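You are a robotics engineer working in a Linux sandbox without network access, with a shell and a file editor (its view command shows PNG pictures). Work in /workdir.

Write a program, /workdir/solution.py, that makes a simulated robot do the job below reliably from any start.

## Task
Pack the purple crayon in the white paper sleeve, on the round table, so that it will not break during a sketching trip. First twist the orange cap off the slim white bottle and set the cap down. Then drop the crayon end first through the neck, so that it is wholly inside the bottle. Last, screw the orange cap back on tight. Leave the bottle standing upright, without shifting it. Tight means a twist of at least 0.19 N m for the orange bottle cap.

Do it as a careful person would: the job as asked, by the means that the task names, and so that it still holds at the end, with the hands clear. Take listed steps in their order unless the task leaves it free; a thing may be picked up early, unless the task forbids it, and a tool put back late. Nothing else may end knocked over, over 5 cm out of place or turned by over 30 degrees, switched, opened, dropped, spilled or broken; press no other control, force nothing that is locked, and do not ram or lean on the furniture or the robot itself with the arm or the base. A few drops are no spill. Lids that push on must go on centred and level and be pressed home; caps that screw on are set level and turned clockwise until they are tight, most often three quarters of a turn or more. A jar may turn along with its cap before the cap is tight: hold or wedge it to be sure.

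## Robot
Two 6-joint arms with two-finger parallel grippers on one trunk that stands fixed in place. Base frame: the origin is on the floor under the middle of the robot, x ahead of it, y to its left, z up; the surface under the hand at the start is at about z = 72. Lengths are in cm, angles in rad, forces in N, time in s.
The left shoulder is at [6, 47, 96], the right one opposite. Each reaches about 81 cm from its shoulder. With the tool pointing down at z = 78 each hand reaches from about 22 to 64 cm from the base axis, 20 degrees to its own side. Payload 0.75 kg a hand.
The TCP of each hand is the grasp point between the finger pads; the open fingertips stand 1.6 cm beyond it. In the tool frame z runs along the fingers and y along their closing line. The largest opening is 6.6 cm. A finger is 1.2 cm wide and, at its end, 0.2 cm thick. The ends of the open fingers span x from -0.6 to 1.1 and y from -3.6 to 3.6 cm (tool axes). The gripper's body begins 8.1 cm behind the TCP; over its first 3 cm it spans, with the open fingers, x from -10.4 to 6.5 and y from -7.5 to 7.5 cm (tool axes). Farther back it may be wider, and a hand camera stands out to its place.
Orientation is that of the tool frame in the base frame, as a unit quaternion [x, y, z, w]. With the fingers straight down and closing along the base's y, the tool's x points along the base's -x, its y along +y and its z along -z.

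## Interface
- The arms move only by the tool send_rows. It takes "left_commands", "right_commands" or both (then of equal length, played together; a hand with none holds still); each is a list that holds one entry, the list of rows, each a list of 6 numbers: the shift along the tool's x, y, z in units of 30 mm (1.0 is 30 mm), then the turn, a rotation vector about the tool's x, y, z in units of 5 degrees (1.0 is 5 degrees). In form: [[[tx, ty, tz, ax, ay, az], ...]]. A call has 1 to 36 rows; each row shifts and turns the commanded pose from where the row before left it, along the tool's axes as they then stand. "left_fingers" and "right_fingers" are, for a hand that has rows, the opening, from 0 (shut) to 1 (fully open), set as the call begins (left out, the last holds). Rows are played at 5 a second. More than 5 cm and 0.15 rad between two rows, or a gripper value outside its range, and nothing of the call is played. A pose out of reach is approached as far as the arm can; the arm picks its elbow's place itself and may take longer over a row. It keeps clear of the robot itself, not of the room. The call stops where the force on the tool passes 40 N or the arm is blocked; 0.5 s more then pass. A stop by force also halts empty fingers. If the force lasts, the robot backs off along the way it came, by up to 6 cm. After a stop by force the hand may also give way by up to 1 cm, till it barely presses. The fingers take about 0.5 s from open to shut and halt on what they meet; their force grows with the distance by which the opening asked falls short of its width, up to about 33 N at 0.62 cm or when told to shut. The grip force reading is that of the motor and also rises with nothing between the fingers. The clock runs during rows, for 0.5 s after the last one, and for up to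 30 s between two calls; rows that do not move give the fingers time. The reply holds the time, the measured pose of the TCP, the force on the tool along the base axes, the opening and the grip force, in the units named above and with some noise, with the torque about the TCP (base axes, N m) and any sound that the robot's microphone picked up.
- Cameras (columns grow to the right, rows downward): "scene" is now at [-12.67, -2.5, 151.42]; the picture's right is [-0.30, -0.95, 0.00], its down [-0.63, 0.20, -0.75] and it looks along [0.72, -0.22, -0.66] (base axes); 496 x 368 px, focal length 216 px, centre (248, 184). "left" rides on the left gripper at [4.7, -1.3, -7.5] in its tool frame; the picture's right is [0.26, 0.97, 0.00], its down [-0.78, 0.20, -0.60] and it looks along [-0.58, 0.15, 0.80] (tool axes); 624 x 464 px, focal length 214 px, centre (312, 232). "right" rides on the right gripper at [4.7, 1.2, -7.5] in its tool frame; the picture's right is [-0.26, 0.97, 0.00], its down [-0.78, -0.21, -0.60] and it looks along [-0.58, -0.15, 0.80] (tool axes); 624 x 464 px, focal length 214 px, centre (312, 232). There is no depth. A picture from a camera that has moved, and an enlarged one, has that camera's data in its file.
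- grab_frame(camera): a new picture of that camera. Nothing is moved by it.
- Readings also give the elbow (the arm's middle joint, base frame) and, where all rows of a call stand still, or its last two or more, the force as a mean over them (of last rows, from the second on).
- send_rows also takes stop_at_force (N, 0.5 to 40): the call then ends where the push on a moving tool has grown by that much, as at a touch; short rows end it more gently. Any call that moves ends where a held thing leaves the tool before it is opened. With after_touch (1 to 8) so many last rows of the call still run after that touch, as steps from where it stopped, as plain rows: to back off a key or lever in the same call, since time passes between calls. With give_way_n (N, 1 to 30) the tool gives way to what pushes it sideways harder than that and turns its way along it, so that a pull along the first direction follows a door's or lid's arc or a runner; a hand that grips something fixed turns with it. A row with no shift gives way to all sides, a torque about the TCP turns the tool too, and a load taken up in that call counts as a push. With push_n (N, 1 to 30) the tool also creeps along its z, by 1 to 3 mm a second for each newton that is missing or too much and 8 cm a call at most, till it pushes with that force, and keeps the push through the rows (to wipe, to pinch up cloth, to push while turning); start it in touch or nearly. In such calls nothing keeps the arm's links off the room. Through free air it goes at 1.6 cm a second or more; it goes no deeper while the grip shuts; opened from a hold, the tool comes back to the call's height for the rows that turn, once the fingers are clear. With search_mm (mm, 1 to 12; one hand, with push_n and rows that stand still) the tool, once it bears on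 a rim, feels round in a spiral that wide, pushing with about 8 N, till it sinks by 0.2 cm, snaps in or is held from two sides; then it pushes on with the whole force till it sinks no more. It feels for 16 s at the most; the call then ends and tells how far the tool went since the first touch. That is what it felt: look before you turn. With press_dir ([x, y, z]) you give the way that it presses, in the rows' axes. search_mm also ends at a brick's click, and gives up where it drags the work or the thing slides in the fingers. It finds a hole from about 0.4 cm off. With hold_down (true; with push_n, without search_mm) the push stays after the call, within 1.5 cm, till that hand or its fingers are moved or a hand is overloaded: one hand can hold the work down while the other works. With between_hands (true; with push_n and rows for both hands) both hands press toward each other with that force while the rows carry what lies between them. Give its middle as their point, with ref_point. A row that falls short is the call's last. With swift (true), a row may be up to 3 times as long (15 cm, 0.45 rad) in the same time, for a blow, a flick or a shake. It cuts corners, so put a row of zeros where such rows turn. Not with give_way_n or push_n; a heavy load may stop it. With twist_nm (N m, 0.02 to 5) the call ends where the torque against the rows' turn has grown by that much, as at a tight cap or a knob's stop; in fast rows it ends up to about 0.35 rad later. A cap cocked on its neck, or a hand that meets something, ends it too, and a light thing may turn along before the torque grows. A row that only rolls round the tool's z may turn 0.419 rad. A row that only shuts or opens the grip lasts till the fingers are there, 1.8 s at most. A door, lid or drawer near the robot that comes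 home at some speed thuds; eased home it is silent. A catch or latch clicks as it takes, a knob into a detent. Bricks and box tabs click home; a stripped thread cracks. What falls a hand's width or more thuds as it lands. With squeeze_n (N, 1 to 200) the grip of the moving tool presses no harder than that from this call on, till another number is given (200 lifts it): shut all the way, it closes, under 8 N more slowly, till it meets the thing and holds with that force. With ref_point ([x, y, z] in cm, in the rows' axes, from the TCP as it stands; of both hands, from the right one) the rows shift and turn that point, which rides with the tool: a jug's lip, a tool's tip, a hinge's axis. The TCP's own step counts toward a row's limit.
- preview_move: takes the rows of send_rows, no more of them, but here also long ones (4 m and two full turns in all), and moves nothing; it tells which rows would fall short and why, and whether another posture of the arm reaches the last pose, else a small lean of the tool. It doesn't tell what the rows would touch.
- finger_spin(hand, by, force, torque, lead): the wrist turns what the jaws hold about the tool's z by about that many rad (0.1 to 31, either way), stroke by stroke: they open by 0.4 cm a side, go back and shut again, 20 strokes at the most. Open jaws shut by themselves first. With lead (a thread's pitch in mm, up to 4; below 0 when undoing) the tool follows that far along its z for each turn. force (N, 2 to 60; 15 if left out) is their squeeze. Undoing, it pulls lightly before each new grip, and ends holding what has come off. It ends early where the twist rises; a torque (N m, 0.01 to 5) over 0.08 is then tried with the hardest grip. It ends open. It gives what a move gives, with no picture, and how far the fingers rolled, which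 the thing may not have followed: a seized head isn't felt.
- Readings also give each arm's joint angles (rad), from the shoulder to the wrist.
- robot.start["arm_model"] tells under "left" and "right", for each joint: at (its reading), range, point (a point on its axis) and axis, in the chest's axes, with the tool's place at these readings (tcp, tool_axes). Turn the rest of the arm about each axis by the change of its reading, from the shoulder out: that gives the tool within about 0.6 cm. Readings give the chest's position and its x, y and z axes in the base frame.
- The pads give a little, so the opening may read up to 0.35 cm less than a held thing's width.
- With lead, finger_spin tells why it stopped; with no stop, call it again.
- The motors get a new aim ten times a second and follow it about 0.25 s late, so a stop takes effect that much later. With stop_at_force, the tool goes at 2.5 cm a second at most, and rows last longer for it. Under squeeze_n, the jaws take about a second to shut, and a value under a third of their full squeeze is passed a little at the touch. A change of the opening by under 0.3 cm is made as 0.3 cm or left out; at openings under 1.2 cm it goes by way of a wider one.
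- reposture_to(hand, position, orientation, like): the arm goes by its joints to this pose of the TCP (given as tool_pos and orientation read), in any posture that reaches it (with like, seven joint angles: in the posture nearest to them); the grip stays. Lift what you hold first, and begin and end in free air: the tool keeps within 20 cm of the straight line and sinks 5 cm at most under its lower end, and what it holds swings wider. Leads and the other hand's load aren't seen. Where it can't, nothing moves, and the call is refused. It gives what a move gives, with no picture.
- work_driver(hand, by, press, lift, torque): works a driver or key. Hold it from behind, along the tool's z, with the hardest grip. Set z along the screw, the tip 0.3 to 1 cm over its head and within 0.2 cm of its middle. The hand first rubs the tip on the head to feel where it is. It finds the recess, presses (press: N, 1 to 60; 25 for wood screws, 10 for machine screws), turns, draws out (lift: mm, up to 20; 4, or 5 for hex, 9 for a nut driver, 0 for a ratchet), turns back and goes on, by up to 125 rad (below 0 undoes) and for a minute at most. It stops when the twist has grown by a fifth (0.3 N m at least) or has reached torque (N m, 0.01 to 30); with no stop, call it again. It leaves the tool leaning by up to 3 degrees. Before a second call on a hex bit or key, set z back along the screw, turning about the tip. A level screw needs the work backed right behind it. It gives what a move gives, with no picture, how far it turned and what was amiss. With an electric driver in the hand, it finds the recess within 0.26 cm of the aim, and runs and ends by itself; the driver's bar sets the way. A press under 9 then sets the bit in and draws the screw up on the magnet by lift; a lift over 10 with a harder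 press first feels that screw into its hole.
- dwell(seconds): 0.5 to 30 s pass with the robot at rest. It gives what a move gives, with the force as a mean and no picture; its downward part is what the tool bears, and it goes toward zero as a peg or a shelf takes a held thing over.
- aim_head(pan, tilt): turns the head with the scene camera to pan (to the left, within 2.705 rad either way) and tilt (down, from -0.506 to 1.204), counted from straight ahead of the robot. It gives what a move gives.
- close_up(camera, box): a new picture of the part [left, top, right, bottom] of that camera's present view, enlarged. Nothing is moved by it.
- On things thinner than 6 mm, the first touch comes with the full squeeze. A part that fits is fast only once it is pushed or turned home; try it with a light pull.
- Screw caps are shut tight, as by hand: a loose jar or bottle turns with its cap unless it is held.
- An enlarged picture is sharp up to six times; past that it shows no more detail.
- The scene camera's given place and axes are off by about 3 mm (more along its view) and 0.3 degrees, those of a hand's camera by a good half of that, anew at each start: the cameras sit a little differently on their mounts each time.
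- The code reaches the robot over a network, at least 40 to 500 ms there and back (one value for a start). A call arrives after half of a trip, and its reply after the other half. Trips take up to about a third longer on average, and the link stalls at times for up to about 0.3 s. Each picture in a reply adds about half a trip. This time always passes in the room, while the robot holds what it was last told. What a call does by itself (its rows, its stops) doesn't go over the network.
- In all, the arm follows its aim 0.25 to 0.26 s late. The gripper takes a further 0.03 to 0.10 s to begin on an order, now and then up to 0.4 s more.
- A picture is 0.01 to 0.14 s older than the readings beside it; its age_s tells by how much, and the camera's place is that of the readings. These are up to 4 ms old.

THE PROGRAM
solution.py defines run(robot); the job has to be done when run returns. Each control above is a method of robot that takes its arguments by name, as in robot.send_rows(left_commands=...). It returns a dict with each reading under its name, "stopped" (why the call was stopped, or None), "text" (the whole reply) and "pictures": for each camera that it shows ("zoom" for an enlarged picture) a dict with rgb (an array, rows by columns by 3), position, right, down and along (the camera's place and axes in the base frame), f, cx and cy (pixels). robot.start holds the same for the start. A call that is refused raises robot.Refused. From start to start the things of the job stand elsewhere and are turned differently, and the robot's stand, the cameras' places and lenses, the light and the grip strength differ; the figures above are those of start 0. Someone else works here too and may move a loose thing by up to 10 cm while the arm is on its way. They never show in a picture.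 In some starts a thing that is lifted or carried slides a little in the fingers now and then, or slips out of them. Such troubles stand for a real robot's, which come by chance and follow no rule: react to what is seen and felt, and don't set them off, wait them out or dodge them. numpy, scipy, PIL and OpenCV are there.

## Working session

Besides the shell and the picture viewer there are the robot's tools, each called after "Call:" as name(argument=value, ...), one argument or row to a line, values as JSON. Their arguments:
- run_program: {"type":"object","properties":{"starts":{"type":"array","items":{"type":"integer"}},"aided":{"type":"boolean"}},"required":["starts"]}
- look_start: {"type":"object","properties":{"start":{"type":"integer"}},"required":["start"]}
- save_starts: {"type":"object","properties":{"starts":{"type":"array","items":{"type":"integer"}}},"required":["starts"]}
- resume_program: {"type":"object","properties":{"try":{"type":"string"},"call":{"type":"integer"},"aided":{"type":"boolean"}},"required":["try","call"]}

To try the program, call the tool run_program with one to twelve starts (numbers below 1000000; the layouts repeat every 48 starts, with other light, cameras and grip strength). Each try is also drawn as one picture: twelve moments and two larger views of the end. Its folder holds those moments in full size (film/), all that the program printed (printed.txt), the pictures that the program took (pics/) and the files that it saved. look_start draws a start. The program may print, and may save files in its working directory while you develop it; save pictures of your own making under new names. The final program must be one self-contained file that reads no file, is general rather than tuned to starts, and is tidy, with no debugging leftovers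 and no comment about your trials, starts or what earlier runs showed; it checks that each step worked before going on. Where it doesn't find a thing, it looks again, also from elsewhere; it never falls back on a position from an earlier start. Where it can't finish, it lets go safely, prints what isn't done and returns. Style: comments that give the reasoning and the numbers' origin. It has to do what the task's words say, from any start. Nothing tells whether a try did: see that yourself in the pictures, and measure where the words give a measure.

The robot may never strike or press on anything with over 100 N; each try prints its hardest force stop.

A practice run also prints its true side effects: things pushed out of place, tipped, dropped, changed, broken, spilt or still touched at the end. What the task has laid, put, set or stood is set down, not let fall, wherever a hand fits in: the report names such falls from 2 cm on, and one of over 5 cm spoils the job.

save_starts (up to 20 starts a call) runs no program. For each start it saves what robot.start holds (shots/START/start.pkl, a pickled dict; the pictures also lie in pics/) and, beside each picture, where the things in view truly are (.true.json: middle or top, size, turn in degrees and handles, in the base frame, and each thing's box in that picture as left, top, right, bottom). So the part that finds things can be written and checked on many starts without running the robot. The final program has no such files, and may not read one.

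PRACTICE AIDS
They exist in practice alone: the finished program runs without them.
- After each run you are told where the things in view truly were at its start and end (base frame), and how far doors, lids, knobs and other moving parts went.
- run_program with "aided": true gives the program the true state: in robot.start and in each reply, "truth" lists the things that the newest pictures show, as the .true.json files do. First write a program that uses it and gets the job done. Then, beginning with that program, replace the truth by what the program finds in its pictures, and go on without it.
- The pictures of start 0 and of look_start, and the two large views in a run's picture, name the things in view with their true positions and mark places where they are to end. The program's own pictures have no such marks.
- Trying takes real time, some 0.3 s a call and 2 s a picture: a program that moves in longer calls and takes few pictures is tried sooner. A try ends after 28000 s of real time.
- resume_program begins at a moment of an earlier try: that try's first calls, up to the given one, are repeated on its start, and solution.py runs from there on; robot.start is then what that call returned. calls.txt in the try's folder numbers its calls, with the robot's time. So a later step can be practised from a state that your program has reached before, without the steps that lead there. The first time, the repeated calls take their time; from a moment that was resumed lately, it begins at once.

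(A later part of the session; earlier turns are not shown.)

```bash
cd /workdir; cat src/b_vision.py
```

```text
# ---------------------------------------------------------------- pictures

# A fitted pose; for each part, the share of its outline that lies on an edge; the pose's covariance.
Seen = namedtuple("Seen", "base axis share doubt")


class View:
    """A picture with its pinhole camera."""

    def __init__(self, picture):
        self.rgb = np.asarray(picture["rgb"], np.float32)
        self.eye = np.asarray(picture["position"], float)
        self.axes = np.array([picture["right"], picture["down"], picture["along"]], float)
        self.f = picture["f"]
        self.centre = np.array([picture["cx"], picture["cy"]]) - 0.5   # pixel centres are whole numbers
        self.size = np.array(self.rgb.shape[1::-1])
        self.given = None   # of a hand's camera: the joints, and its place and axes before any correction

    def pixel(self, points):
        local = (np.asarray(points) - self.eye) @ self.axes.T
        return self.centre + self.f * local[..., :2] / np.maximum(local[..., 2:], 0.5)

    def ray(self, uv):
        flat = (np.asarray(uv) - self.centre) / self.f
        return np.concatenate([flat, np.ones_like(flat[..., :1])], -1) @ self.axes

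    def meet(self, points, place, normal=UP):
        """Where the lines of sight through these points meet the plane through that place."""
        sight = points - self.eye
        return self.eye + sight * ((place - self.eye) @ normal / (sight @ normal))[..., None]

    def between(self, points, count=120):
        """Places along the way from each of these points to the camera."""
        return points[:, None] + np.linspace(0, 1, count)[:, None] * (self.eye - points)[:, None]

    def scale(self, point):
        """Pixels per cm at that point."""
        return self.f / max((point - self.eye) @ self.axes[2], 0.5)

    def holds(self, uv, margin=0):
        return np.all((uv >= margin) & (uv <= self.size - 1 - margin), -1)

    def sample(self, uv, image=None):
        image = self.rgb if image is None else image
        count = uv.size // 2
        sheet = np.resize(np.float32(uv), (count // 1024 + 1, 1024, 2))   # remap takes neither long nor empty maps
        out = cv2.remap(image, sheet, None, cv2.INTER_LINEAR, borderMode=cv2.BORDER_REPLICATE)
        return out.reshape(-1, *image.shape[2:])[:count].reshape(uv.shape[:-1] + image.shape[2:])


# Colours are ratios of channels, so that sun and shade look alike; the added numbers tame the grain
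# in the dark. Each is high on its thing and low on the blue cloth.

def pale(rgb):
    r, g, b = np.moveaxis(rgb, -1, 0)
    return np.minimum((r + 8) / (0.6 * g + 0.4 * b + 8), 1.1)


def orange(rgb):
    r, g, b = np.moveaxis(rgb, -1, 0)
    return np.clip((np.minimum(r, 2.0 * g) - b) / (r + 25), 0, 0.7)


def purple(rgb):
    r, g, b = np.moveaxis(rgb, -1, 0)
    return np.clip(np.minimum(r - 0.9 * g, b - np.maximum(g, 0.6 * r)) / (g + 30), -0.1, 0.3)


# A thing is a list of parts (profile, colour); the part that tells it from others comes first.
CAPPED = [(CAP + [CAP_SEAT, 0], orange), (BODY, pale)]
UNCAPPED = [(BODY, pale), (NECK, pale)]
LOOSE_CAP = [(CAP, orange)]
CRAYON = [(POINT, purple), (SLEEVE, pale), (BUTT, purple)]


def outline(view, base, axis, parts, hidden):
    """Points on the visible outline, 5 pixels apart: places, outward normals in the picture, part numbers.

    hidden(view, points), if given, tells which points something else covers.
    """
    found = []
    for number, (profile, _) in enumerate(parts):
        points = rings(base, axis, profile)
        hull = cv2.convexHull(view.pixel(points).astype(np.float32), returnPoints=False)[:, 0]
        points = points[np.append(hull, hull[0])]
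        side = np.diff(view.pixel(points), axis=0)
        length = np.maximum(norm(side, axis=1), 1e-6)
        ends = np.append(0, np.cumsum(length))
        at = np.linspace(0, ends[-1], min(int(ends[-1] / 5) + 1, 400), endpoint=False)
        i = np.searchsorted(ends, at, side="right") - 1
        share = (at - ends[i]) / length[i]
        depth = np.maximum((points - view.eye) @ view.axes[2], 0.5)
        share = share * depth[i] / (share * depth[i] + (1 - share) * depth[i + 1])   # undo the perspective
        place = points[i] + share[:, None] * (points[i + 1] - points[i])
        normal = np.column_stack([side[i, 1], -side[i, 0]]) / length[i, None]
        seen = view.holds(view.pixel(place), 4)
        if hidden is not None:
            seen &= ~hidden(view, place)
        # the thing's other parts cover a point where its line of sight passes through them
        sight = view.between(place, 150) - base
        height = sight @ axis
        radius = norm(sight - height[..., None] * axis, axis=-1)
        for other, (shape, _) in enumerate(parts):
            if other != number:
                seen &= ~np.any(radius < np.interp(height, *shape.T, left=-1, right=-1) + 0.04, 1)
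        found.append((place[seen], normal[seen], np.full(seen.sum(), number)))
    return [np.concatenate(column) for column in zip(*found)]


def find_edges(view, uv, normal, look, reach):
    """Along each normal: how far out the thing's colour ends, how clear that edge is, the colour inside it."""
    steps = np.arange(-int(reach) - 5, int(reach) + 6)
    tangent = normal[:, ::-1] * [-1, 1]
    strip = np.mean([view.sample(uv[:, None] + steps[:, None] * normal[:, None] + k * tangent[:, None])
                     for k in (-1.5, -0.5, 0.5, 1.5)], 0)
    inner = (strip[:, 2:-8] + strip[:, 3:-7]) / 2   # 2 to 3 pixels to either side, clear of the edge's blur
    outer = (strip[:, 7:-3] + strip[:, 8:-2]) / 2
    contrast = look(inner) - look(outer)
    if look is pale:
        # against the fingers or burnt-out cloth, white stands out by its brightness alone
        step = np.abs(np.log((inner.mean(-1) + 8) / (outer.mean(-1) + 8)))
        contrast = np.maximum(contrast, np.minimum(0.25 * step, 0.13) * (pale(inner) > 0.92))
    slope = norm(strip[:, 6:-4] - strip[:, 4:-6], axis=-1)
    rows = np.arange(len(uv))
    score = np.maximum(contrast, 0) * np.sqrt(slope)
    best = np.argmax(score * (1 - 0.3 * (steps[5:-5] / max(reach, 1)) ** 2), 1)   # of like edges, the nearer
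    # to a fraction of a pixel: the middle of the step from the inner to the outer colour
    change = (inner - outer)[rows, best]
    near = strip[rows[:, None], best[:, None] + np.arange(2, 9)]
    fall = np.maximum(-np.diff(np.einsum("nkc,nc->nk", near, change), axis=1), 0) ** 2 + 1e-9
    offset = steps[5:-5][best] + fall @ np.arange(-2.5, 3) / fall.sum(1)
    return offset, contrast[rows, best], inner[rows, best]


def fit(view, base, axis, parts, reach=0.6, free=(2.0, 2.0, 0.1), hidden=None):
    """Refine a thing's pose on its outline; None if too little of that is in sight.

    reach is how far (cm) edges are sought at first; it shrinks from round to round. free is how
    far the given pose may be wrong: sideways, in height and in direction.
    """
    base0, axis0 = base, axis
    prior = np.diag(1 / np.square([free[0], free[0], free[1], free[2], free[2]]))
    pixels = reach * view.scale(base + axis * np.mean([p[:, 0].mean() for p, _ in parts]))
    for reach in np.maximum(pixels * np.array([1, 0.7, 0.4, 0.2, 0.1, 0.05]), 3):
        place, normal, part = outline(view, base, axis, parts, hidden)
        if len(place) < 10:
            return None
        uv = view.pixel(place)
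        offset, weight = np.zeros((2, len(place)))
        for number, (_, look) in enumerate(parts):
            mine = part == number
            if mine.any():
                offset[mine], contrast, colour = find_edges(view, uv[mine], normal[mine], look, reach)
                bright = (colour[:, 0] > 0.4 * np.median(colour[:, 0])) | (look is purple)   # not a black finger
                weight[mine] = np.clip((contrast - 0.03) / 0.12, 0, 1) * bright
        across = square_to(axis)
        moves = [np.broadcast_to(e, place.shape) for e in np.eye(3)]
        moves += [np.outer((place - base) @ axis, e) - np.outer((place - base) @ e, axis) for e in across]
        jac = np.column_stack([np.sum((view.pixel(place + 1e-3 * m) - uv) * normal, 1) / 1e-3 for m in moves])
        back = np.append(base0 - base, across @ (axis0 - axis))
        step = np.zeros(5)
        # least squares, with an edge good to 2 pixels, and stray edges counting less and less
        for width in np.geomspace(reach, max(reach / 6, 0.7), 8):
            w = weight / (1 + ((offset - jac @ step) / width) ** 2) ** 2
            info = jac.T @ (w[:, None] * jac) / 4 + prior
            step = np.linalg.solve(info, jac.T @ (w * offset) / 4 + prior @ back)
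        base, axis = base + step[:3], unit(axis + step[3:] @ across)
    good = (weight > 0.3) & (np.abs(offset - jac @ step) < 1.5)
    share = np.array([good[part == k].mean() if np.any(part == k) else 0 for k in range(len(parts))])
    return Seen(base, axis, share, np.linalg.inv(info))


def snap(view, base, axis, parts, swing, hidden):
    """A first pose for the fit, where the camera may point wrong by that swing and be rolled by 0.1."""
    place, normal, part = outline(view, base, axis, parts, hidden)
    if len(place) < 10:
        return base, axis
    thin = slice(None, None, len(place) // 120 + 1)
    place, normal, part = place[thin], normal[thin], part[thin]
    middle = place.mean(0)
    blur = max(1.5, 0.2 * min(p[:, 1].max() for p, _ in parts) * view.scale(middle))
    slopes = []
    for _, look in parts:
        smooth = cv2.GaussianBlur(look(view.rgb).astype(np.float32), (0, 0), blur)
        slopes.append(np.dstack(np.gradient(smooth)[::-1]) * blur * 2.5)   # so scaled, an edge reads its contrast
    along = unit(middle - view.eye)
    grid = np.arange(-swing, swing + 1e-6, max(blur / view.f, swing / 25))
    pairs = np.stack(np.meshgrid(grid, grid), -1).reshape(-1, 2)
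    best = (-np.inf, None)
    for roll in np.linspace(-0.1, 0.1, 7):
        turns = Rotation.from_rotvec(pairs @ square_to(along) + roll * along).as_matrix()
        uv = view.pixel(view.eye + np.einsum("kij,nj->kni", turns, place - view.eye))
        score = np.zeros(len(turns))
        for number, slope in enumerate(slopes):
            mine = part == number
            if mine.any():
                edge = -np.sum(view.sample(uv[:, mine], slope) * normal[mine], -1)
                score += np.sum(np.clip(edge, -0.05, 0.2) * view.holds(uv[:, mine]), 1)
        score *= 1 - 0.1 * np.sum(pairs ** 2, 1) / swing ** 2
        if score.max() > best[0]:
            best = score.max(), turns[score.argmax()]
    return view.eye + best[1] @ (base - view.eye), best[1] @ axis


def stripes(view, parts, bases, axes):
    """For many poses at once: how much more each part has its colour than what lies to both its sides."""
    side = np.cross(axes, bases - view.eye)
    side /= norm(side, axis=1, keepdims=True)
    scores = []
    for profile, look in parts:
        image = look(view.rgb).astype(np.float32)
        s = np.linspace(profile[0, 0] + 0.1, profile[-1, 0] - 0.1, 7)
        middle = bases[:, None] + s[:, None] * axes[:, None]
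        out = np.interp(s, *profile.T)[:, None] * side[:, None]
        core = view.sample(view.pixel(middle), image)
        halves = [np.minimum(core, view.sample(view.pixel(middle + 0.5 * k * out), image))
                  - view.sample(view.pixel(middle + k * (1.2 * out + 0.35 * side[:, None])), image) for k in (-1, 1)]
        scores.append(np.clip(np.minimum(*halves), -0.1, 0.3).mean(1))
    return np.mean(scores, 0)


def search(view, parts, middle, radius, count):
    """The likeliest poses on the table round that place, 3 cm apart at least. The crayon lies, the rest stand."""
    lying = parts is CRAYON
    axes = [about_z(yaw)[:, 0] for yaw in np.radians(np.arange(0, 360, 3))] if lying else [UP]
    found = []
    for profile, look in [part for part in parts if part[1] is parts[0][1]]:
        # only poses that put the part's middle on a pixel of its colour are tried
        along = profile[:, 0].mean()
        seeds = around(middle, radius, 0.25) + (CRAYON_RADIUS if lying else along) * UP
        seeds = seeds[view.holds(view.pixel(seeds))]
        column, row = view.pixel(seeds).round().astype(int).T
        seeds = seeds[look(view.rgb[row, column]) > (0.8 if look is pale else 0.12)]
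        found += [np.hstack([seeds - along * axis, np.broadcast_to(axis, seeds.shape)]) for axis in axes]
    poses = np.vstack(found)
    if not len(poses):
        return []
    score = stripes(view, parts, poses[:, :3], poses[:, 3:])
    best = []
    while len(best) < count and score.max() > 0.05:
        pose = poses[score.argmax()]
        best.append((pose[:3], pose[3:]))
        score[norm(poses[:, :3] - pose[:3], axis=1) < 3] = 0
    return best


def locate(view, parts, middle, radius, rise=0.01, hidden=None):
    """The thing's pose on the table near that place, or None where no outline there bears it out.

    rise is how far the camera's height may be wrong.
    """
    lying = parts is CRAYON
    fits = [fit(view, base, axis, parts, 0.4 if lying else 1.2, (1.5, rise, 0.1 if lying else 0.03), hidden)
            for base, axis in search(view, parts, middle, radius, 2)]
    seen = max(filter(None, fits), key=lambda seen: seen.share.mean(), default=None)
    print('    locate', len(parts), seen and (seen.base.round(2), seen.share.round(2)))  # dbg
    # the loose cap has only one part, and paint tubes share its colour: more of its outline has to fit
    if seen is None or seen.share.mean() < (0.72 if parts is LOOSE_CAP else 0.55) or seen.share[0] < 0.35:
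        return None
    if lying:
        butt, tip = view.meet(crayon_ends(seen.base, seen.axis), seen.base)   # it lies level
        seen = seen._replace(base=butt, axis=unit(tip - butt))
    return seen


def locate_held(view, ends, pivot, hidden):
    """The hanging crayon's ends, as far as one picture tells; it may have slid, or swivelled about the pivot."""
    axis = unit(ends[1] - ends[0])
    facing = frame(axis, pivot - view.eye)[:, 0]
    slide, aside, swivel = np.mgrid[-3:3.1:0.15, -1.2:1.3:0.12, -0.6:0.61:0.03].reshape(3, -1, 1)
    spins = Rotation.from_rotvec(swivel * facing)
    bases = pivot + spins.apply(ends[0] - pivot + slide * axis + aside * np.cross(axis, facing))
    axes = spins.apply(axis)
    change = norm(np.hstack([slide, 2 * aside, 5 * swivel]), axis=1)
    best = np.argmax(stripes(view, CRAYON, bases, axes) - 0.01 * change)   # of like poses, the least changed
    seen = fit(view, bases[best], axes[best], CRAYON, 0.25, (0.3, 0.3, 0.05), hidden)
    print('    held', np.hstack([slide, aside, swivel])[best].round(2), seen and seen.share.round(2))  # dbg
    if seen is None or seen.share.sum() < 1.0 and seen.share[1] < 0.55:
        return None
    # where neither end shows (one in the neck, one in a glare), nothing speaks for a slide
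    back = (ends[0] - seen.base) @ seen.axis * (seen.share[::2].max() < 0.45)
    return crayon_ends(seen.base + back * seen.axis, seen.axis)


def crayon_inside(view, foot):
    """Whether a look down the neck shows the crayon's upper end: a faint circle of its width in the dark."""
    top = foot + (CRAYON_LENGTH - 0.5) * UP
    shade = cv2.GaussianBlur(np.log(view.rgb.mean(2) + 8), (0, 0), 1.5)
    slope = np.dstack(np.gradient(shade)[::-1])
    grid = np.mgrid[-1.2:1.2:0.025, -1.2:1.2:0.025, 0:1].reshape(3, -1).T
    middles = view.pixel(top + grid[norm(grid, axis=1) < 1.2])
    phi = np.arange(48) * np.pi / 24
    outward = np.column_stack([np.cos(phi), np.sin(phi)])
    scores = []
    for radius in np.arange(0.36, 0.44, 0.02) * view.scale(top):
        edge = view.sample(middles[:, None] + radius * outward, slope)
        across, along = np.sum(edge * outward, -1), np.sum(edge * outward[:, ::-1] * [-1, 1], -1)
        scores.append(np.mean((np.abs(across) > 3 * np.abs(along)) & (np.abs(across) > 0.015), 1).max())
    print('    inside', np.round(scores, 2))  # dbg
    return max(scores) > 0.62   # grain and the neck's own, wider rings fit about half of such a circle at most
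```

```bash
cd /workdir; cat src/c_arm.py
```

```text
# ---------------------------------------------------------------- the arms

OPEN = 6.6    # the largest opening
TIP = 1.6     # how far the fingertips stand beyond the TCP
STILL = [0.0] * 6
# Joints that choose between the two wrist postures: bent down, or in line with the forearm.
WRIST_DOWN = np.array([0, 0, 2, 0, 1.4, 0])
WRIST_AHEAD = np.zeros(6)


def block(x, y, z):
    return list(product(*[np.linspace(low, high, int((high - low) / 2.6) + 2) for low, high in (x, y, z)]))


# Points on the hand, in the tool's axes: the body (a cross within the task's bounds), the wrist, and
# the open fingers, which are wedges that grow by 0.3 cm a cm.
HULL = np.array(block((-2.6, 2.6), (-7.5, 7.5), (-11.5, -7.5)) + block((-10.4, 6.5), (-2.3, 2.3), (-13, -8))
                + block((-3, 3), (-3, 3), (-24, -13))
                + [(x * (0.85 + 0.3 * d), y * (3.5 + 0.3 * d), TIP - d)
                   for x in (-1, 0, 1) for y in (-1, 1) for d in (0, 2.3, 4.6, 7)])


class Trouble(Exception):
    """A step has not worked."""


class Link:
    """The robot's calls; keeps the newest readings."""

    def __init__(self, robot):
        self.robot = robot
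        self.now = dict(robot.start)

    def __call__(self, name, **arguments):
        try:
            reply = getattr(self.robot, name)(**arguments)
        except self.robot.Refused as refusal:
            raise Trouble(f"{name} was refused: {refusal}") from None
        self.now.update({key: value for key, value in reply.items() if value is not None})
        return reply


def close_up(link, camera, whole, points, margin):
    """An enlarged picture (six times at most) that holds these points, with a margin (rad) round them."""
    uv = whole.pixel(points)
    low, high = uv.min(0) - margin * whole.f, uv.max(0) + margin * whole.f
    half = whole.size * np.clip(np.max((high - low) / whole.size), 1 / 6, 1) / 2
    middle = np.clip((low + high) / 2, half, whole.size - half)
    box = [int(round(v)) for v in np.append(middle - half, middle + half)]
    return View(link("close_up", camera=camera, box=box)["pictures"]["zoom"])


class Chain:
    """An arm's geometry, from the robot's arm model: waist, shoulder, elbow and a wrist whose three axes meet."""

    LIVE = [0, 1, 3, 4, 5, 6]   # the third of the seven listed joints does not move

    def __init__(self, model, chest):
        points = np.array(model["point"] + [model["tcp"]]) + chest
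        self.shoulder = points[1]
        self.upper, self.fore, self.nose = norm(np.diff(points[[1, 3, 5, 7]], axis=0), axis=1)
        upper = points[3] - points[1]
        # the upper arm is cranked: it leans by this much more than the shoulder reads
        self.kink = np.arctan2(upper @ np.cross(model["axis"][1], UP), upper[2]) - model["at"][1]
        mirror = np.sign(model["axis"][0][2])
        self.signs = np.array([mirror, 1, 1, mirror, 1, mirror])
        self.limits = np.sort(np.array(model["range"])[self.LIVE].T * self.signs, axis=0)

    def forward(self, q):
        waist = about_z(q[0])
        forearm = waist @ about_y(q[1] + q[2])
        axes = forearm @ about_z(q[3]) @ about_y(q[4]) @ about_z(q[5])
        elbow = self.shoulder + self.upper * waist @ about_y(q[1] + self.kink)[:, 2]
        return elbow + self.fore * forearm[:, 2] + self.nose * axes[:, 2], axes

    def slack(self, place, axes):
        """How much farther from the shoulder the wrist could be."""
        return self.upper + self.fore - norm(place - self.nose * axes[:, 2] - self.shoulder)

    def inverse(self, place, axes):
        """Both wrist postures with the elbow up; none if the pose is out of reach."""
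        wrist = place - self.nose * axes[:, 2] - self.shoulder
        span = norm(wrist)
        if not 5 < span < self.upper + self.fore - 0.05:
            return []
        uneven = (self.upper ** 2 - self.fore ** 2) / span
        up, down = np.arccos((span + uneven) / 2 / self.upper), np.arccos((span - uneven) / 2 / self.fore)
        yaw, lean = np.arctan2(wrist[1], wrist[0]), np.arccos(wrist[2] / span)
        rest = (about_z(yaw) @ about_y(lean + down)).T @ axes
        return [np.array([yaw, lean - up - self.kink, up + down + self.kink,
                          np.arctan2(s * rest[1, 2], s * rest[0, 2]), s * np.arccos(np.clip(rest[2, 2], -1, 1)),
                          np.arctan2(s * rest[2, 1], -s * rest[2, 0])]) for s in (1, -1)]


class Arm:
    """One arm. Poses (place, axes) are true ones, as far as its camera has shown; joint angles are read ones."""

    def __init__(self, link, hand):
        self.link, self.hand = link, hand
        self.chain = Chain(link.now["arm_model"][hand], link.now["chest position"])
        self.shoulder = self.chain.shoulder
        self.errors = np.zeros(12)   # the joints' zeros; shift and turn of the camera on its mount
        self.sightings = []
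        self.droop = np.zeros(6)     # what the joints have lately fallen short by, beyond their usual sag
        self.load = []               # points on what it carries, in the tool's axes
        self.rest = None             # the pose in which what it carries would rest on the table
        self.aim = self.chain.forward(self.joints)   # the commanded pose, from which rows count
        self.picture = link.now["pictures"][hand]
        place, axes = self.aim
        lens = View(self.picture)
        self.lens = axes.T @ (lens.eye - place), lens.axes @ axes

    def read(self, name):
        return self.link.now[f"{self.hand}_{name}"]

    @property
    def joints(self):
        """The encoders' steps of 1.5 mrad, refined with the finer reading of the tool's place."""
        q = np.array(self.read("joint angles"))[Chain.LIVE] * self.chain.signs
        place = self.chain.forward(q)[0]
        jac = np.column_stack([(self.chain.forward(q + d)[0] - place) / 1e-4 for d in 1e-4 * np.eye(6)])
        return q + np.linalg.solve(jac.T @ jac + 200 * np.eye(6), jac.T @ (self.read("tool_pos") - place))

    def forward(self, q):
        return self.chain.forward(q + self.errors[:6])

    @property
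    def pose(self):
        return self.forward(self.joints)

    def postures(self, place, axes, margin=0.0):
        """The joints for that pose that keep this margin from their stops."""
        found = [(q - self.errors[:6] + np.pi) % (2 * np.pi) - np.pi for q in self.chain.inverse(place, axes)]
        low, high = self.chain.limits
        return [q for q in found if np.all((q >= low + margin) & (q <= high - margin))]

    def nearest(self, place, axes, like, margin=0.0):
        return min(self.postures(place, axes, margin), key=lambda q: norm(q - like), default=None)

    def hull(self, place, axes):
        return place + np.vstack([HULL, *self.load]) @ axes.T

    def span(self, places):
        return norm(places[..., :2] - self.shoulder[:2], axis=-1)

    def outward(self, place):
        return unit((place - self.shoulder) * [1, 1, 0])

    def pitched(self, place, pitch):
        """Tool axes pointing away from the shoulder and down by pitch degrees, the camera below."""
        out, a = self.outward(place), np.radians(pitch)
        return frame(out * np.cos(a) - UP * np.sin(a), -out * np.sin(a) - UP * np.cos(a))

    def over(self, place, axis, roll):
        """Tool axes pointing down along that axis, with the last joint at this angle."""
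        q = self.nearest(place, bend(UP, axis) @ self.pitched(place, 90), WRIST_DOWN)
        if q is None:
            raise Trouble(f"the {self.hand} arm cannot reach down at {np.round(place, 1)}")
        return self.forward(np.append(q[:5], roll))[1]

    # --- the hand's camera

    def hides(self, view, points):
        """Which of these points the fingers cover in that view."""
        place, axes = self.pose
        x, y, z = np.moveaxis((view.between(points) - place) @ axes, -1, 0)
        wedge, out = 0.3 * (TIP - z), np.abs(y) - self.read("grip_width") / 2
        return np.any((z < TIP + 0.1) & (np.abs(x - 0.25) < 1.0 + wedge) & (out > -0.1) & (out < 0.5 + wedge), 1)

    def camera(self, q, eye, axes, errors):
        """The true place and axes of the camera from those that are given at these joints."""
        (read, read_axes), (true, true_axes) = self.chain.forward(q), self.chain.forward(q + errors[:6])
        return (true + true_axes @ (read_axes.T @ (eye - read) + errors[6:9]),
                axes @ read_axes @ (true_axes @ turn(errors[9:])).T)

    def look(self, points, margin=0.08):
        """An enlarged picture of these points, with the camera's true pose."""
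        q, whole = self.joints, View(self.picture)
        place, axes = self.chain.forward(q)
        whole.eye, whole.axes = self.camera(q, place + axes @ self.lens[0], self.lens[1] @ axes.T, self.errors)
        view = close_up(self.link, self.hand, whole, points, margin)
        view.given = self.joints, view.eye, view.axes
        view.eye, view.axes = self.camera(*view.given, self.errors)
        return view

    def learn(self, view, seen, foot):
        """Add a sighting of the upright bottle at a known place, and fit the errors to all sightings."""
        # beyond the picture's own doubt, play in the gears leaves about 1 mm and 0.2 degrees
        doubt = seen.doubt + np.diag(np.square([0.1, 0.1, 0.1, 0.0035, 0.0035]))
        self.sightings.append((view.given, view.axes @ (seen.base - view.eye), view.axes @ seen.axis, foot,
                               square_to(seen.axis), np.linalg.cholesky(np.linalg.inv(doubt)).T))
        # the errors' sizes as the task gives them: degrees at the hand; 2 mm and 0.2 degrees for the camera
        usual = np.array([0.02, 0.025, 0.025, 0.05, 0.05, 0.05] + [0.2] * 3 + [0.004] * 3)

        def misses(scaled):
            out = [scaled]
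            for given, base, axis, place, across, weight in self.sightings:
                eye, axes = self.camera(*given, scaled * usual)
                out.append(weight @ np.append(eye + base @ axes - place, across @ (axis @ axes - UP)))
            return np.concatenate(out)

        self.errors = least_squares(misses, self.errors / usual, loss="soft_l1", f_scale=2.0).x * usual

    # --- motion

    def band(self, q):
        """How far the command must lie from each joint before it slides: the middle and the half width.

        The middle is the sag under the links' weight, the half width the friction (both measured
        by turning each joint back and forth).
        """
        upper, fore = np.sin(q[1] + self.chain.kink), np.sin(q[1] + q[2])
        nose = self.chain.forward(q)[1][:, 2] @ about_z(q[0])[:, 0]
        sag = np.array([0, 0.021 * upper + 0.0075 * fore, 0.0066 * fore + 0.0014 * nose, 0, 0.0044 * nose, 0])
        return self.droop - sag, np.array([0.003, 0.019, 0.006, 0.003, 0.004, 0.004])

    def rows_to(self, poses):
        """Rows (in units of 3 cm and 5 degrees) that lead the command through these read poses."""
        rows = []
        for place, axes in poses:
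            start, start_axes = self.aim
            spin = rotvec(start_axes.T @ axes)
            count = int(max(norm(place - start) / 4.5, norm(spin) / 0.14)) + 1   # a row may be 5 cm and 0.15 rad
            for i in range(count):
                shift = (start_axes @ turn(spin * i / count)).T @ (place - start) / count
                rows.append([float(v) for v in np.append(shift / 3.0, np.degrees(spin / count) / 5.0)])
            self.aim = place, axes
        return rows

    def send(self, rows, fingers=None, **options):
        if fingers is not None:
            options[f"{self.hand}_fingers"] = float(np.clip(fingers / OPEN, 0, 1))
        for i in range(0, len(rows), 36):
            reply = self.link("send_rows", **{f"{self.hand}_commands": [rows[i:i + 36]]}, **options)
            if reply["stopped"]:
                self.halt(reply["stopped"])
            if "out of reach" in reply["text"]:
                raise Trouble(f"the {self.hand} arm fell short of its aim")

    def halt(self, why):
        self.aim = self.chain.forward(self.joints)   # a stop sets the command to the measured pose
        raise Trouble(f"the {self.hand} arm was stopped: {why}")

    def open(self, width=OPEN):
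        self.send([STILL] * 2, fingers=width)

    def grip(self, squeeze, width, spare=0.25):
        """Shut the fingers on a thing of that width."""
        self.send([STILL] * 6, fingers=0, squeeze_n=squeeze)
        if self.read("grip_width") > width:
            self.send([STILL] * 6)   # the gripper is late at times
        self.check_grip(width, spare)

    def check_grip(self, width, spare=0.25):
        """The pads give, and the thing may lie a little askew."""
        if not 0.7 * width - 0.1 < self.read("grip_width") < width + spare:
            raise Trouble(f"the {self.hand} fingers read {self.read('grip_width')} cm on a thing of {width} cm")

    def nudge(self, shift):
        """Move the command alone, as for a light lasting push."""
        self.send(self.rows_to([(self.aim[0] + shift, self.aim[1])]))

    def roll(self, by, rate, rise=0.0):
        """Turn the last joint alone, by rate rad a row at most, and rise meanwhile as a thread does."""
        count = int(abs(by) / rate) + 1
        place, axes = self.aim
        self.aim = place - rise * axes[:, 2], axes @ about_z(by)
        row = [0.0, 0.0, float(-rise / count / 3.0), 0.0, 0.0, float(np.degrees(by / count) / 5.0)]
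        self.send([row] * count + [STILL] * 2)

    def path(self, place, axes=None, step=2.0):
        """The joints along the straight way to that pose; None if it leaves the reach or flips the wrist."""
        path = [self.joints]
        start, start_axes = self.forward(path[0])
        spin = rotvec(start_axes.T @ axes) if axes is not None else np.zeros(3)
        count = int(max(norm(place - start) / step, norm(spin) / 0.1)) + 1
        for share in np.arange(1, count + 1) / count:
            path.append(self.nearest(start + share * (place - start), start_axes @ turn(share * spin), path[-1]))
            if path[-1] is None or np.abs(path[-1] - path[-2]).max() > 0.6:
                return None
        return path

    def line(self, place, axes=None, step=2.0, free=True):
        """Go straight, by that step a row. Only a move through free air tells of the droop.

        The command leads each joint by its friction, and at the end goes back to the middle of
        the band, so that the arm neither creeps on nor presses.
        """
        path = self.path(place, axes, step)
        if path is None:
            raise Trouble(f"the {self.hand} arm has no straight way to {np.round(place, 1)}")
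        aims, way = [], np.zeros(6)
        for before, q in zip(path, path[1:]):
            way = np.clip(way + (q - before) / 0.003, -1, 1)   # a joint that barely moves is barely led
            middle, half = self.band(q)
            if not aims:
                aims.append(before + middle + way * half)
            aims.append(q + middle + way * half)
        self.send(self.rows_to([self.chain.forward(q) for q in aims + [aims[-1], path[-1] + middle]]))
        if free:
            self.droop = np.clip(self.droop + 0.4 * np.clip(path[-1] - self.joints, -0.015, 0.015), -0.012, 0.012)

    def sink(self, place, axes):
        """Go down toward that pose, and tell whether something bears the tool before it is there.

        In free air the tool ends within 0.3 cm of its aim, and friction reads as up to 15 N. Height
        left over and upward force together pass the limit only on something firm.
        """
        self.line(place, axes, step=0.4, free=False)
        print('    sink', (self.pose[0] - place).round(2), self.read('contact_force'))  # dbg
        return self.pose[0][2] - place[2] + self.read("contact_force")[2] / 40 > 0.7

    def lower(self, place, axes):
        """Go down to where something stops the tool at about that place."""
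        if not any(self.sink(place - depth * UP, axes) for depth in (0.4, 0.8, 1.2, 1.6, 2.0)):
            raise Trouble(f"nothing bears the {self.hand} tool at {np.round(place, 1)}")

    def settle(self, place, axes, within=0.15, tries=4, step=2.0):
        """Go straight, and again till the tool is there; its height scatters three times as much as the rest."""
        for _ in range(tries):
            self.line(place, axes, step)
            here, here_axes = self.pose
            miss = norm((here - place) * [1, 1, 0.35])
            print('    settle', self.hand, (here - place).round(2), np.degrees(rotvec(here_axes @ axes.T)).round(2))  # dbg
            if miss > 1.2:   # more than friction explains: do not push on
                raise Trouble(f"something keeps the {self.hand} tool {miss:.1f} cm off its aim")
            if miss < within and norm(rotvec(here_axes.T @ axes)) < 0.1 * within:
                return

    def swing(self, goal):
        """Go by the joints. A swing that strays far from the straight line is refused, so it is cut in pieces."""
        start, stride, left = self.joints, 1.5, True
        while left:
            left = int(np.abs(goal - start)[:5].max() / stride)
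            q = start + (goal - start) / (left + 1)
            place, axes = self.chain.forward(q + self.band(q)[0])
            try:
                stopped = self.link("reposture_to", hand=self.hand, position=[float(v) for v in place],
                                    orientation=[float(v) for v in Rotation.from_matrix(axes).as_quat()],
                                    like=[float(v) for v in np.insert(q * self.chain.signs, 2, 0.0)])["stopped"]
            except Trouble:
                print('   refused', start.round(2), q.round(2))  # dbg
                stride, left = np.abs(q - start)[:5].max() * 0.6, True
                if stride < 0.1:
                    raise
                continue
            start, self.aim = q, (place, axes)
            if stopped:
                self.halt(stopped)
```

```bash
cd /workdir; cat src/d_room.py
```

```text
# ---------------------------------------------------------------- the table

class Scene:
    """The head's camera. Its picture of the bottle fixes the frame that both arms are calibrated to."""

    MIDDLE = np.array([46.0, 0.0, TABLE])   # of the stretch of table that the arms reach

    def __init__(self, link):
        self.link = link
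        self.whole = View(link.now["pictures"]["scene"])
        self.bare = self.solid = None
        self.centre = self.MIDDLE

    def zoom(self, points, margin=0.02):
        return close_up(self.link, "scene", self.whole, np.asarray(points), margin)

    def find_near(self, parts, place, radius=11):
        """Look round that place; unless told otherwise, as far as someone may have moved the thing (10 cm)."""
        return locate(self.zoom([place + 4 * UP]), parts, place, radius)

    def find(self, parts, last=None):
        """Look where the thing was last, then over the table's middle, its sides and its far part."""
        seen = None if last is None else self.find_near(parts, last)
        if seen:
            return seen
        for shift in [(0, 0, 0), (0, -35, 0), (0, 35, 0), (20, 0, 0)]:
            view = self.zoom(self.MIDDLE + shift + list(product((-22, 22), (-34, 34), (0, 8))), 0)
            for base, axis in search(view, parts, self.MIDDLE, 50, 3):
                seen = self.find_near(parts, base + (parts is CRAYON) * axis * CRAYON_LENGTH / 2, 7)
                if seen:
                    return seen
        return None

    def survey(self, known):
        """Map the bare cloth, and the room that things other than the known ones (point sets) may fill."""
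        view = self.whole = View(self.link("grab_frame", camera="scene")["pictures"]["scene"])
        rgb = cv2.GaussianBlur(view.rgb, (0, 0), 0.8)
        cloth = np.uint8(pale(rgb) < np.interp(rgb[..., 1], (170, 245), (0.84, 1.02)))   # sunlit cloth burns out
        patches = cv2.morphologyEx(cloth, cv2.MORPH_OPEN, np.ones((3, 3)))
        _, labels, _, centres = cv2.connectedComponentsWithStats(patches)
        table = 1 + np.bincount(labels[view.size[1] // 3:].ravel())[1:].argmax()   # the largest patch near by
        top = cv2.fillConvexPoly(0 * cloth, cv2.convexHull(cv2.findNonZero(np.uint8(labels == table))), 1)
        self.bare = cv2.distanceTransform(top & cloth, cv2.DIST_L2, 5)
        self.centre = view.meet(view.eye + view.ray(centres[table]), TABLE * UP)
        for points in known:
            hull = cv2.convexHull(np.int32(view.pixel(points).round()))
            cv2.polylines(cv2.fillConvexPoly(cloth, hull, 1), [hull], True, 1, 6)
        # a thing may stand wherever the cloth is hidden, and be as tall as no cloth shows behind it;
        # the table's ragged hem is left out, and nothing on it is taller than the brushes (27 cm)
        cells = around(self.MIDDLE, 45, 1.0)
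        cells = cells[view.sample(view.pixel(cells), cv2.erode(top, np.ones((27, 27)))) > 0]
        columns = cells[:, None] + np.arange(28)[:, None] * UP
        filled = np.cumprod(view.sample(view.pixel(columns), np.float32(cloth)) < 0.5, 1) > 0
        self.solid = cKDTree(columns[filled & filled[:, 4:5]])   # under 4 cm: glints, or below the hand's body

    def room_at(self, places):
        """How far the cloth is bare round these places on the table."""
        uv = self.whole.pixel(places)
        return self.whole.sample(uv, self.bare) / self.whole.scale(self.MIDDLE) * self.whole.holds(uv)

    def gap(self, points):
        """The least distance from these points to the other things on the table, up to 5 cm."""
        if self.solid is None:
            return 5.0
        return min(self.solid.query(points, distance_upper_bound=5)[0].min(), 5.0)
```

```bash
cd /workdir; sed -n 1,360p src/e_job.py
```

```text
Grasp = namedtuple("Grasp", "cost arm place axes hull gap tilt end skew")

STROKE = 2.8
PITCH = 0.3
CAP_GRIP = 1.9
ON_CAP = CAP_SEAT + CAP_GRIP
HOLD_HEIGHT, HOLD_PITCH = 9.3, 8
OPEN_SPOT = np.array([39.0, 0.0, TABLE])


def spread(points, foot):
    """The least distance from these points to the bottle that stands there."""
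    return np.hypot(np.maximum(norm(points[:, :2] - foot[:2], axis=1) - 1.55, 0),
                    np.maximum(points[:, 2] - TABLE - 16, 0)).min()


def off_trunk(points):
    """The least distance from these points to the robot's own platform, which ends at x = 18, z = 82."""
    return norm(np.maximum(points[:, ::2] - [18, 82], 0), axis=1).min()


def span(arm, places):
    return norm(places[..., :2] - arm.shoulder[:2], axis=-1)


class Job:
    def __init__(self, robot):
        self.link = Link(robot)
        self.scene = Scene(self.link)
        self.arms = [Arm(self.link, "left"), Arm(self.link, "right")]
        self.shape = CAPPED
        self.foot = self.home = None
        self.touched = False
        self.crayon = self.cap = self.spot = None
        self.packed = False
        self.tried = []

    # --- getting about

    def other(self, arm):
        return self.arms[arm is self.arms[0]]

    def clearances(self, arm, place, axes):
        """The hand's distances from the table, the bottle, the other hand, the platform and other things.

        4 cm is ample. The last two are overdrawn already, and so get a head start.
        """
        points, other = arm.hull(place, axes), self.other(arm)
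        return np.array([points[:, 2].min() - TABLE, 5 if self.foot is None else spread(points, self.foot),
                         cdist(points[::2], other.hull(*other.pose)[::2]).min() - 1,
                         off_trunk(points) + 3, self.scene.gap(points) + 1.5])

    def travel(self, arm, goal):
        """Swing to these joints, by way of raised and drawn-in poses where the hand would pass too near."""
        def raised(q, lift):
            place, axes = arm.forward(q)
            higher = arm.nearest(place + lift * (UP - 0.6 * arm.outward(place)), axes, q, 0.05)
            return [higher] if lift and place[2] < TABLE + 30 and higher is not None else []

        def room(stops):
            """The least share of the needed clearances that this way keeps."""
            return min(np.min(self.clearances(arm, *arm.forward(q)) / needed)
                       for a, b in zip(stops, stops[1:]) for q in np.linspace(a, b, 25))

        start = arm.joints
        ways = [[start, *raised(start, first), *raised(goal, last), goal]
                for first, last in sorted(product((0, 6, 12, 18), repeat=2), key=sum)]
        needed = np.clip(0.8 * np.minimum(*[self.clearances(arm, *arm.forward(q)) for q in (start, goal)]), 0.01, 4)
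        stops = next((way for way in ways if room(way) >= 1), None) or max(ways, key=room)
        if room(stops) < 0.37:
            raise Trouble(f"the {arm.hand} arm has no free way")
        print('  travel', arm.hand, goal.round(2), 'stops', len(stops), round(room(stops), 1), needed.round(1))  # dbg
        for q in stops[1:]:
            arm.swing(q)

    def go(self, arm, place, axes, like=None):
        q = arm.nearest(place, axes, arm.joints if like is None else like)
        if q is None:
            raise Trouble(f"the {arm.hand} arm cannot reach {np.round(place, 1)}")
        self.travel(arm, q)

    def park(self, arm):
        """Put down what the hand has, back away from it and go out of the head camera's sight."""
        if arm.rest and arm.read("grip_width") > 0.3:
            if arm.load and spread(arm.hull(*arm.pose), self.foot) < 2:
                arm.line(arm.pose[0] + 5 * UP, step=0.7, free=False)
            self.set_down(arm)
        arm.rest, arm.load = None, []
        if arm.read("grip_width") < OPEN - 0.3:
            arm.open()
        place, axes = arm.pose
        if place[2] < TABLE + 20:
            back = UP if axes[2, 2] < -0.7 else -axes[:, 2]
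            ways = [place + way for way in (8 * back, 4 * back + 6 * UP, 8 * UP, -4 * axes[:, 2]) if arm.path(place + way)]
            if ways:
                arm.line(ways[0])
        side = np.array([24, np.sign(arm.shoulder[1]) * 38, 104])
        if norm(place - side) > 6:
            self.go(arm, side, arm.pitched(side, 90), HOME)

    def clear(self):
        upper, lower = sorted(self.arms, key=lambda arm: arm.pose[1][2, 2])   # the steeper hand is the upper one
        try:
            self.park(upper)
        finally:
            self.park(lower)

    def set_down(self, arm):
        place, axes = arm.rest
        if arm.pose[0][2] > place[2] + 5:
            self.go(arm, place + 5 * UP, axes)
        arm.line(place + UP, axes)
        arm.lower(place, axes)
        arm.line(arm.pose[0], free=False)
        arm.rest = None
        arm.open()

    # --- finding things

    def find_bottle(self):
        """Find the bottle anew, with the cap or without; tell how far it is from where it was."""
        seen = None
        if self.foot is not None:
            view = self.scene.zoom([self.foot + 6 * UP])
            for shape in (CAPPED, UNCAPPED):
                seen = locate(view, shape, self.foot, 11 if shape is CAPPED else 3)
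                if seen:
                    break
        if not seen:
            shape = self.shape
            seen = self.scene.find(shape, self.foot)
        if not seen:
            raise Trouble("the bottle is not to be seen standing on the table")
        moved = np.zeros(3) if self.foot is None else seen.base - self.foot
        if self.home is None:
            self.home = seen.base
        elif not self.touched and norm(moved) > 1:
            self.home = self.home + moved   # someone else has put it there, so there it belongs
        self.shape, self.foot, self.touched = shape, seen.base, False
        return norm(moved)

    def viewpoint(self, arm, target, back, side, height, roll, leeway=40):
        """Joints that aim the hand's camera at the target from that place, or by the leeway farther back."""
        out = arm.outward(target)
        for back in np.arange(back, back + leeway, 1.5):
            eye = target - back * out + side * np.cross(UP, out) + height * UP
            axes = frame(target - eye, -out - UP) @ about_z(roll) @ about_y(0.3)
            place = eye - axes @ arm.lens[0]
            q = arm.nearest(place, axes, HOME, 0.1)
            if q is not None and arm.chain.slack(place, axes) > 3.5 and self.clearances(arm, place, axes).min() > 4:
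                return q
        return None

    def sight(self, arm):
        """Let the arm learn from a look at the bottle."""
        new = len(arm.sightings) < 2
        view = arm.look(rings(self.foot, UP, [(0, 1.5), (16, 1.5)], 8), 0.16 if new else 0.08)
        seen = fit(view, *snap(view, self.foot, UP, self.shape, 0.16 if new else 0.1, hidden=arm.hides),
                   self.shape, hidden=arm.hides)
        miss = None  # dbg
        if seen and seen.share.min() > 0.4 and seen.share.mean() > 0.6:
            miss = arm.learn(view, seen, self.foot)
        print('  sight', arm.hand, seen and ((seen.base + 10 * seen.axis - self.foot - 10 * UP).round(2), np.degrees(seen.axis[:2]).round(1), seen.share.round(2)), miss and round(miss, 1), np.degrees(arm.errors[:6]).round(1), arm.errors[6:9].round(2))  # dbg

    def calibrate(self, arm):
        """Look at the bottle from several sides till the arm's joint zeros are known."""
        for _ in range(3):
            if len(arm.sightings) >= 4:
                return
            for view in [(10, 0, 23, 0), (12, 10, 22, 0), (6, 0, 22, 1.5), (6, 0, 22, -1.5), (12, -10, 22, 0),
                         (20, 0, 15, 0)]:
                q = self.viewpoint(arm, self.foot + 8 * UP, *view)
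                if q is not None:
                    self.travel(arm, q)
                    self.sight(arm)
            self.park(arm)
            if self.find_bottle() > 0.4:
                arm.sightings, arm.errors = [], np.zeros(12)
        if len(arm.sightings) < 4:
            raise Trouble(f"the {arm.hand} camera does not make out the bottle")

    def find(self, parts, last, name):
        """Find a thing on the table with the head's camera, else from above with those of the hands."""
        seen = self.scene.find(parts, last)
        behind = self.foot + 7 * unit((self.foot - self.scene.whole.eye) * [1, 1, 0])
        for arm, roll in product(sorted(self.arms, key=lambda arm: span(arm, behind)), (1.5, -1.5)):
            if seen:
                return seen
            self.calibrate(arm)
            q = self.viewpoint(arm, behind, 5, 0, 35, roll)
            if q is not None:
                self.travel(arm, q)
                seen = locate(arm.look([behind], 0.5), parts, behind, 25, hidden=arm.hides)
                self.park(arm)
        if not seen:
            raise Trouble(f"the {name} is not to be seen")
        return seen

    # --- the bottle

    def hold(self, arm, pitch):
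        """Take the bottle's body from the side."""
        self.calibrate(arm)
        for _ in range(3):
            place = self.foot + HOLD_HEIGHT * UP
            axes = arm.pitched(place, pitch)
            self.go(arm, place - 9 * axes[:, 2], axes, 0 * HOME)
            if self.find_bottle() < 0.8:
                break
        else:
            raise Trouble("the bottle does not stay in its place")
        arm.settle(place - 4 * axes[:, 2], axes, 0.3, 2)
        arm.line(place, axes, 1.0)
        arm.grip(30, 3.0)
        self.touched = True
        arm.nudge(-0.4 * UP)
        state(arm, 'hold'); tr(self.link, 1)  # dbg

    def carry(self, goal):
        """Move the bottle just clear of the table."""
        arm = min(self.arms, key=lambda arm: max(span(arm, self.foot), span(arm, goal)))

        def bent(pitch):
            """How far the wrist keeps from straight, where it could not steer, and from its stop."""
            ends = [arm.nearest(p, arm.pitched(p, pitch), 0 * HOME, 0.15) for foot in (self.foot, goal)
                    for p in (foot + HOLD_HEIGHT * UP, foot + (HOLD_HEIGHT + 3) * UP - 8 * arm.outward(foot))]
            return min(-1 if q is None else min(-q[4], 0.6) for q in ends)

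        pitch = max((25, 15, 35, 5, 45), key=bent)
        self.hold(arm, pitch)
        arm.rest = place, axes = arm.pose
        way = goal - self.foot
        for _ in range(3):
            arm.line(place + 1.5 * UP, step=0.7, free=False)
            place, axes = place + way, bend(arm.outward(place), arm.outward(place + way)) @ axes
            arm.line(place + 1.5 * UP, axes, 1.0, free=False)
            arm.check_grip(3.0)
            arm.rest, self.foot = (place, axes), goal
            arm.lower(place, axes)
            seen = self.scene.find_near(self.shape, goal, 3)
            state(arm, 'carried'); tr(self.link)  # dbg
            if not seen or norm(seen.base - goal) < (0.3 if goal is self.home else 1.0):
                break
            (place, axes), way = arm.pose, goal - seen.base
        arm.line(arm.pose[0], free=False)
        arm.rest = None
        self.park(arm)
        self.find_bottle()

    def grasps(self, tilts=(30, 22, 14, 6), leans=(0, 5, -5, 10, -10), offsets=(1, 0, 2), skews=(0,)):
        """The ways in which a hand can take the crayon, the best first."""
        found, middle = [], self.crayon.base + self.crayon.axis * CRAYON_LENGTH / 2
        for arm, end, tilt, lean, offset, skew in product(self.arms, (1, -1), tilts, leans, offsets, skews):
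            lead, a = about_z(np.radians(skew)) @ (end * self.crayon.axis), np.radians(tilt)
            axes = turn(lead * np.radians(lean)) @ frame(lead * np.sin(a) - UP * np.cos(a), lead)
            corner = TIP + max(0.6 * np.tan(a), -1.1 * np.tan(a))   # the fingers' ends span x from -0.6 to 1.1
            place = (middle - np.sign(tilt) * offset * end * self.crayon.axis
                     - (corner - CRAYON_RADIUS / np.cos(a)) * axes[:, 2])
            low = arm.nearest(place, axes, HOME, 0.1)
            high = None if low is None else arm.nearest(place + 8 * UP, axes, low, 0.07)
            if high is not None and min(abs(low[4]), abs(high[4])) > 0.3 and np.abs(high - low).max() < 0.9 \
                    and arm.chain.slack(place - UP, axes) > 0.7:
                points = arm.hull(place, axes)
                gap = self.scene.gap(points)
                cost = (abs(lean) / 5 + abs(abs(tilt) - 24) / 16 + abs(offset - 1) / 2 + (skew / 20) ** 2 + (end < 0) / 3
                        + (tilt < 0) / 2 + 1.5 * max(3.5 - gap, 0) ** 2 + 0.6 * self.tried.count((arm, end)))
                if off_trunk(points) > 2 and gap > 1.1:
                    found.append(Grasp(cost, arm, place, axes, points, gap, tilt, end, skew))
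        return sorted(found, key=lambda grasp: grasp.cost)

    def draw_in(self):
        """Move a crayon that lies too far out or too near something, by a grip too askew to pack it with."""
        inward = 8 * unit((OPEN_SPOT - self.crayon.base - self.crayon.axis * CRAYON_LENGTH / 2) * [1, 1, 0])
        grasps = self.grasps((36, -42), (0, 8, -8), (2.5, 1), (0, 20, -20, 40, -40, 55, -55))
        for grasp, veer in product(grasps, (0, 0.8, -0.8)):
            arm, way = grasp.arm, about_z(veer) @ inward
            points = grasp.hull + way
            if (min(spread(np.vstack([grasp.hull, points]), self.foot), self.scene.gap(points), off_trunk(points)) > 2.2
                    and all(arm.postures(grasp.place + way + height * UP, grasp.axes, 0.07) for height in (-1, 5))
                    and (self.cap is None or norm(grasp.place + way - self.cap) > 11)):
                print('draw in', arm.hand, grasp.cost, grasp.tilt, grasp.skew, grasp.gap, way)  # dbg
                self.calibrate(arm)
                self.grip_crayon(grasp)
                arm.line(arm.pose[0] + way + 0.2 * UP, step=1.0, free=False)
                self.park(arm)
                tr(self.link, 1)  # dbg
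                return True
        return False

    def roles(self, foot):
        """The nearer hand turns the cap, the other holds the bottle."""
        return sorted(self.arms, key=lambda arm: span(arm, foot))

    def workable(self, foot, grasps, spare):
        """Whether both hands reach a bottle there and one can get at the crayon, with that much (cm) to spare."""
        turner, holder = self.roles(foot)
        top = foot + (ON_CAP + 2.6) * UP
        side = foot + HOLD_HEIGHT * UP + (0.3 + spare) * holder.outward(foot)
        return (turner.chain.slack(top, turner.pitched(top, 90)) > 1.5 + spare
                and holder.postures(side, holder.pitched(side, HOLD_PITCH))
                and (self.cap is None or norm(foot - self.cap) > 8 + 4 * spare
                     and spread(np.linspace(self.foot, foot, 20), self.cap) > min(3, spread(self.foot[None], self.cap) - 0.1))
                and (self.packed or any(spread(grasp.hull, foot) > 2.2 + spare for grasp in grasps)))

    def prepare(self):
        """Clear the hands, find the things and see that the bottle stands where it can be worked on."""
        self.clear()
        self.find_bottle()
        for _ in range(6):
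            known, self.cap = [rings(self.foot, UP, [(0, 1.5), (16, 1.5)], 8)], self.cap if self.shape is UNCAPPED else None
            if self.shape is UNCAPPED:
                self.cap = self.find(LOOSE_CAP, self.cap, "cap").base
                known.append(rings(self.cap, UP, CAP, 8))
            if not self.packed:
                self.crayon = self.find(CRAYON, self.crayon and self.crayon.base, "crayon")
                known.append(rings(self.crayon.base, self.crayon.axis, np.vstack([BUTT, POINT]), 8))
            self.scene.survey(known)
            grasps = [] if self.packed else self.grasps()
            roomy = [grasp for grasp in grasps if grasp.gap > 2]
            if not self.packed and not roomy and self.draw_in():
                continue
            grasps = roomy or grasps
            if not self.packed and not grasps:
                raise Trouble("no hand can get at the crayon")
            if not self.workable(self.foot, grasps, 0):
                places = around(self.foot, 25, 1.0)
                far = norm(places - self.foot, axis=1)
                free = self.scene.room_at(places) > np.minimum(4, far - 3.5)
                goal = next((p for p in places[free][np.argsort(far[free])] if self.workable(p, grasps, 1.5)), None)
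                if goal is None:
                    break
                self.carry(goal)
            elif all(len(arm.sightings) >= 4 for arm in self.arms):
                return grasps
            for arm in self.roles(self.foot):
                self.calibrate(arm)
        raise Trouble("the bottle is not where both hands reach it")

    # --- the cap

    def grip_cap(self, arm, roll):
        """Take the cap on the held bottle from above, with the wrist's axis on that of the bottle."""
        base = self.foot
        place = base + (ON_CAP + 5.5) * UP - 2.5 * arm.outward(base)
        self.go(arm, place, arm.over(place, UP, roll), HOME)
        for height, reach, within in ((ON_CAP + 1, 1.0, 0.4), (ON_CAP, 0.4, 0.15)):
            view = arm.look(rings(base, UP, [(0, 1.5), (16, 1.5)], 8))
            seen = fit(view, base, UP, CAPPED, reach, (0.7, 0.7, 0.015), arm.hides)
            print('  see', seen and ((seen.base - base).round(2), np.degrees(seen.axis[:2]).round(1), seen.share.round(2)))  # dbg
            if not seen or seen.share[0] < 0.4:
                raise Trouble(f"the {arm.hand} camera does not find the cap on the bottle")
            axis = seen.axis
            base = seen.base + ON_CAP * (axis - UP)
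            place = seen.base + height * axis
            arm.settle(place, arm.over(place, axis, roll), within)
        arm.grip(30, 3.1)
        state(arm, 'cap'); tr(self.link)  # dbg
        return axis
```

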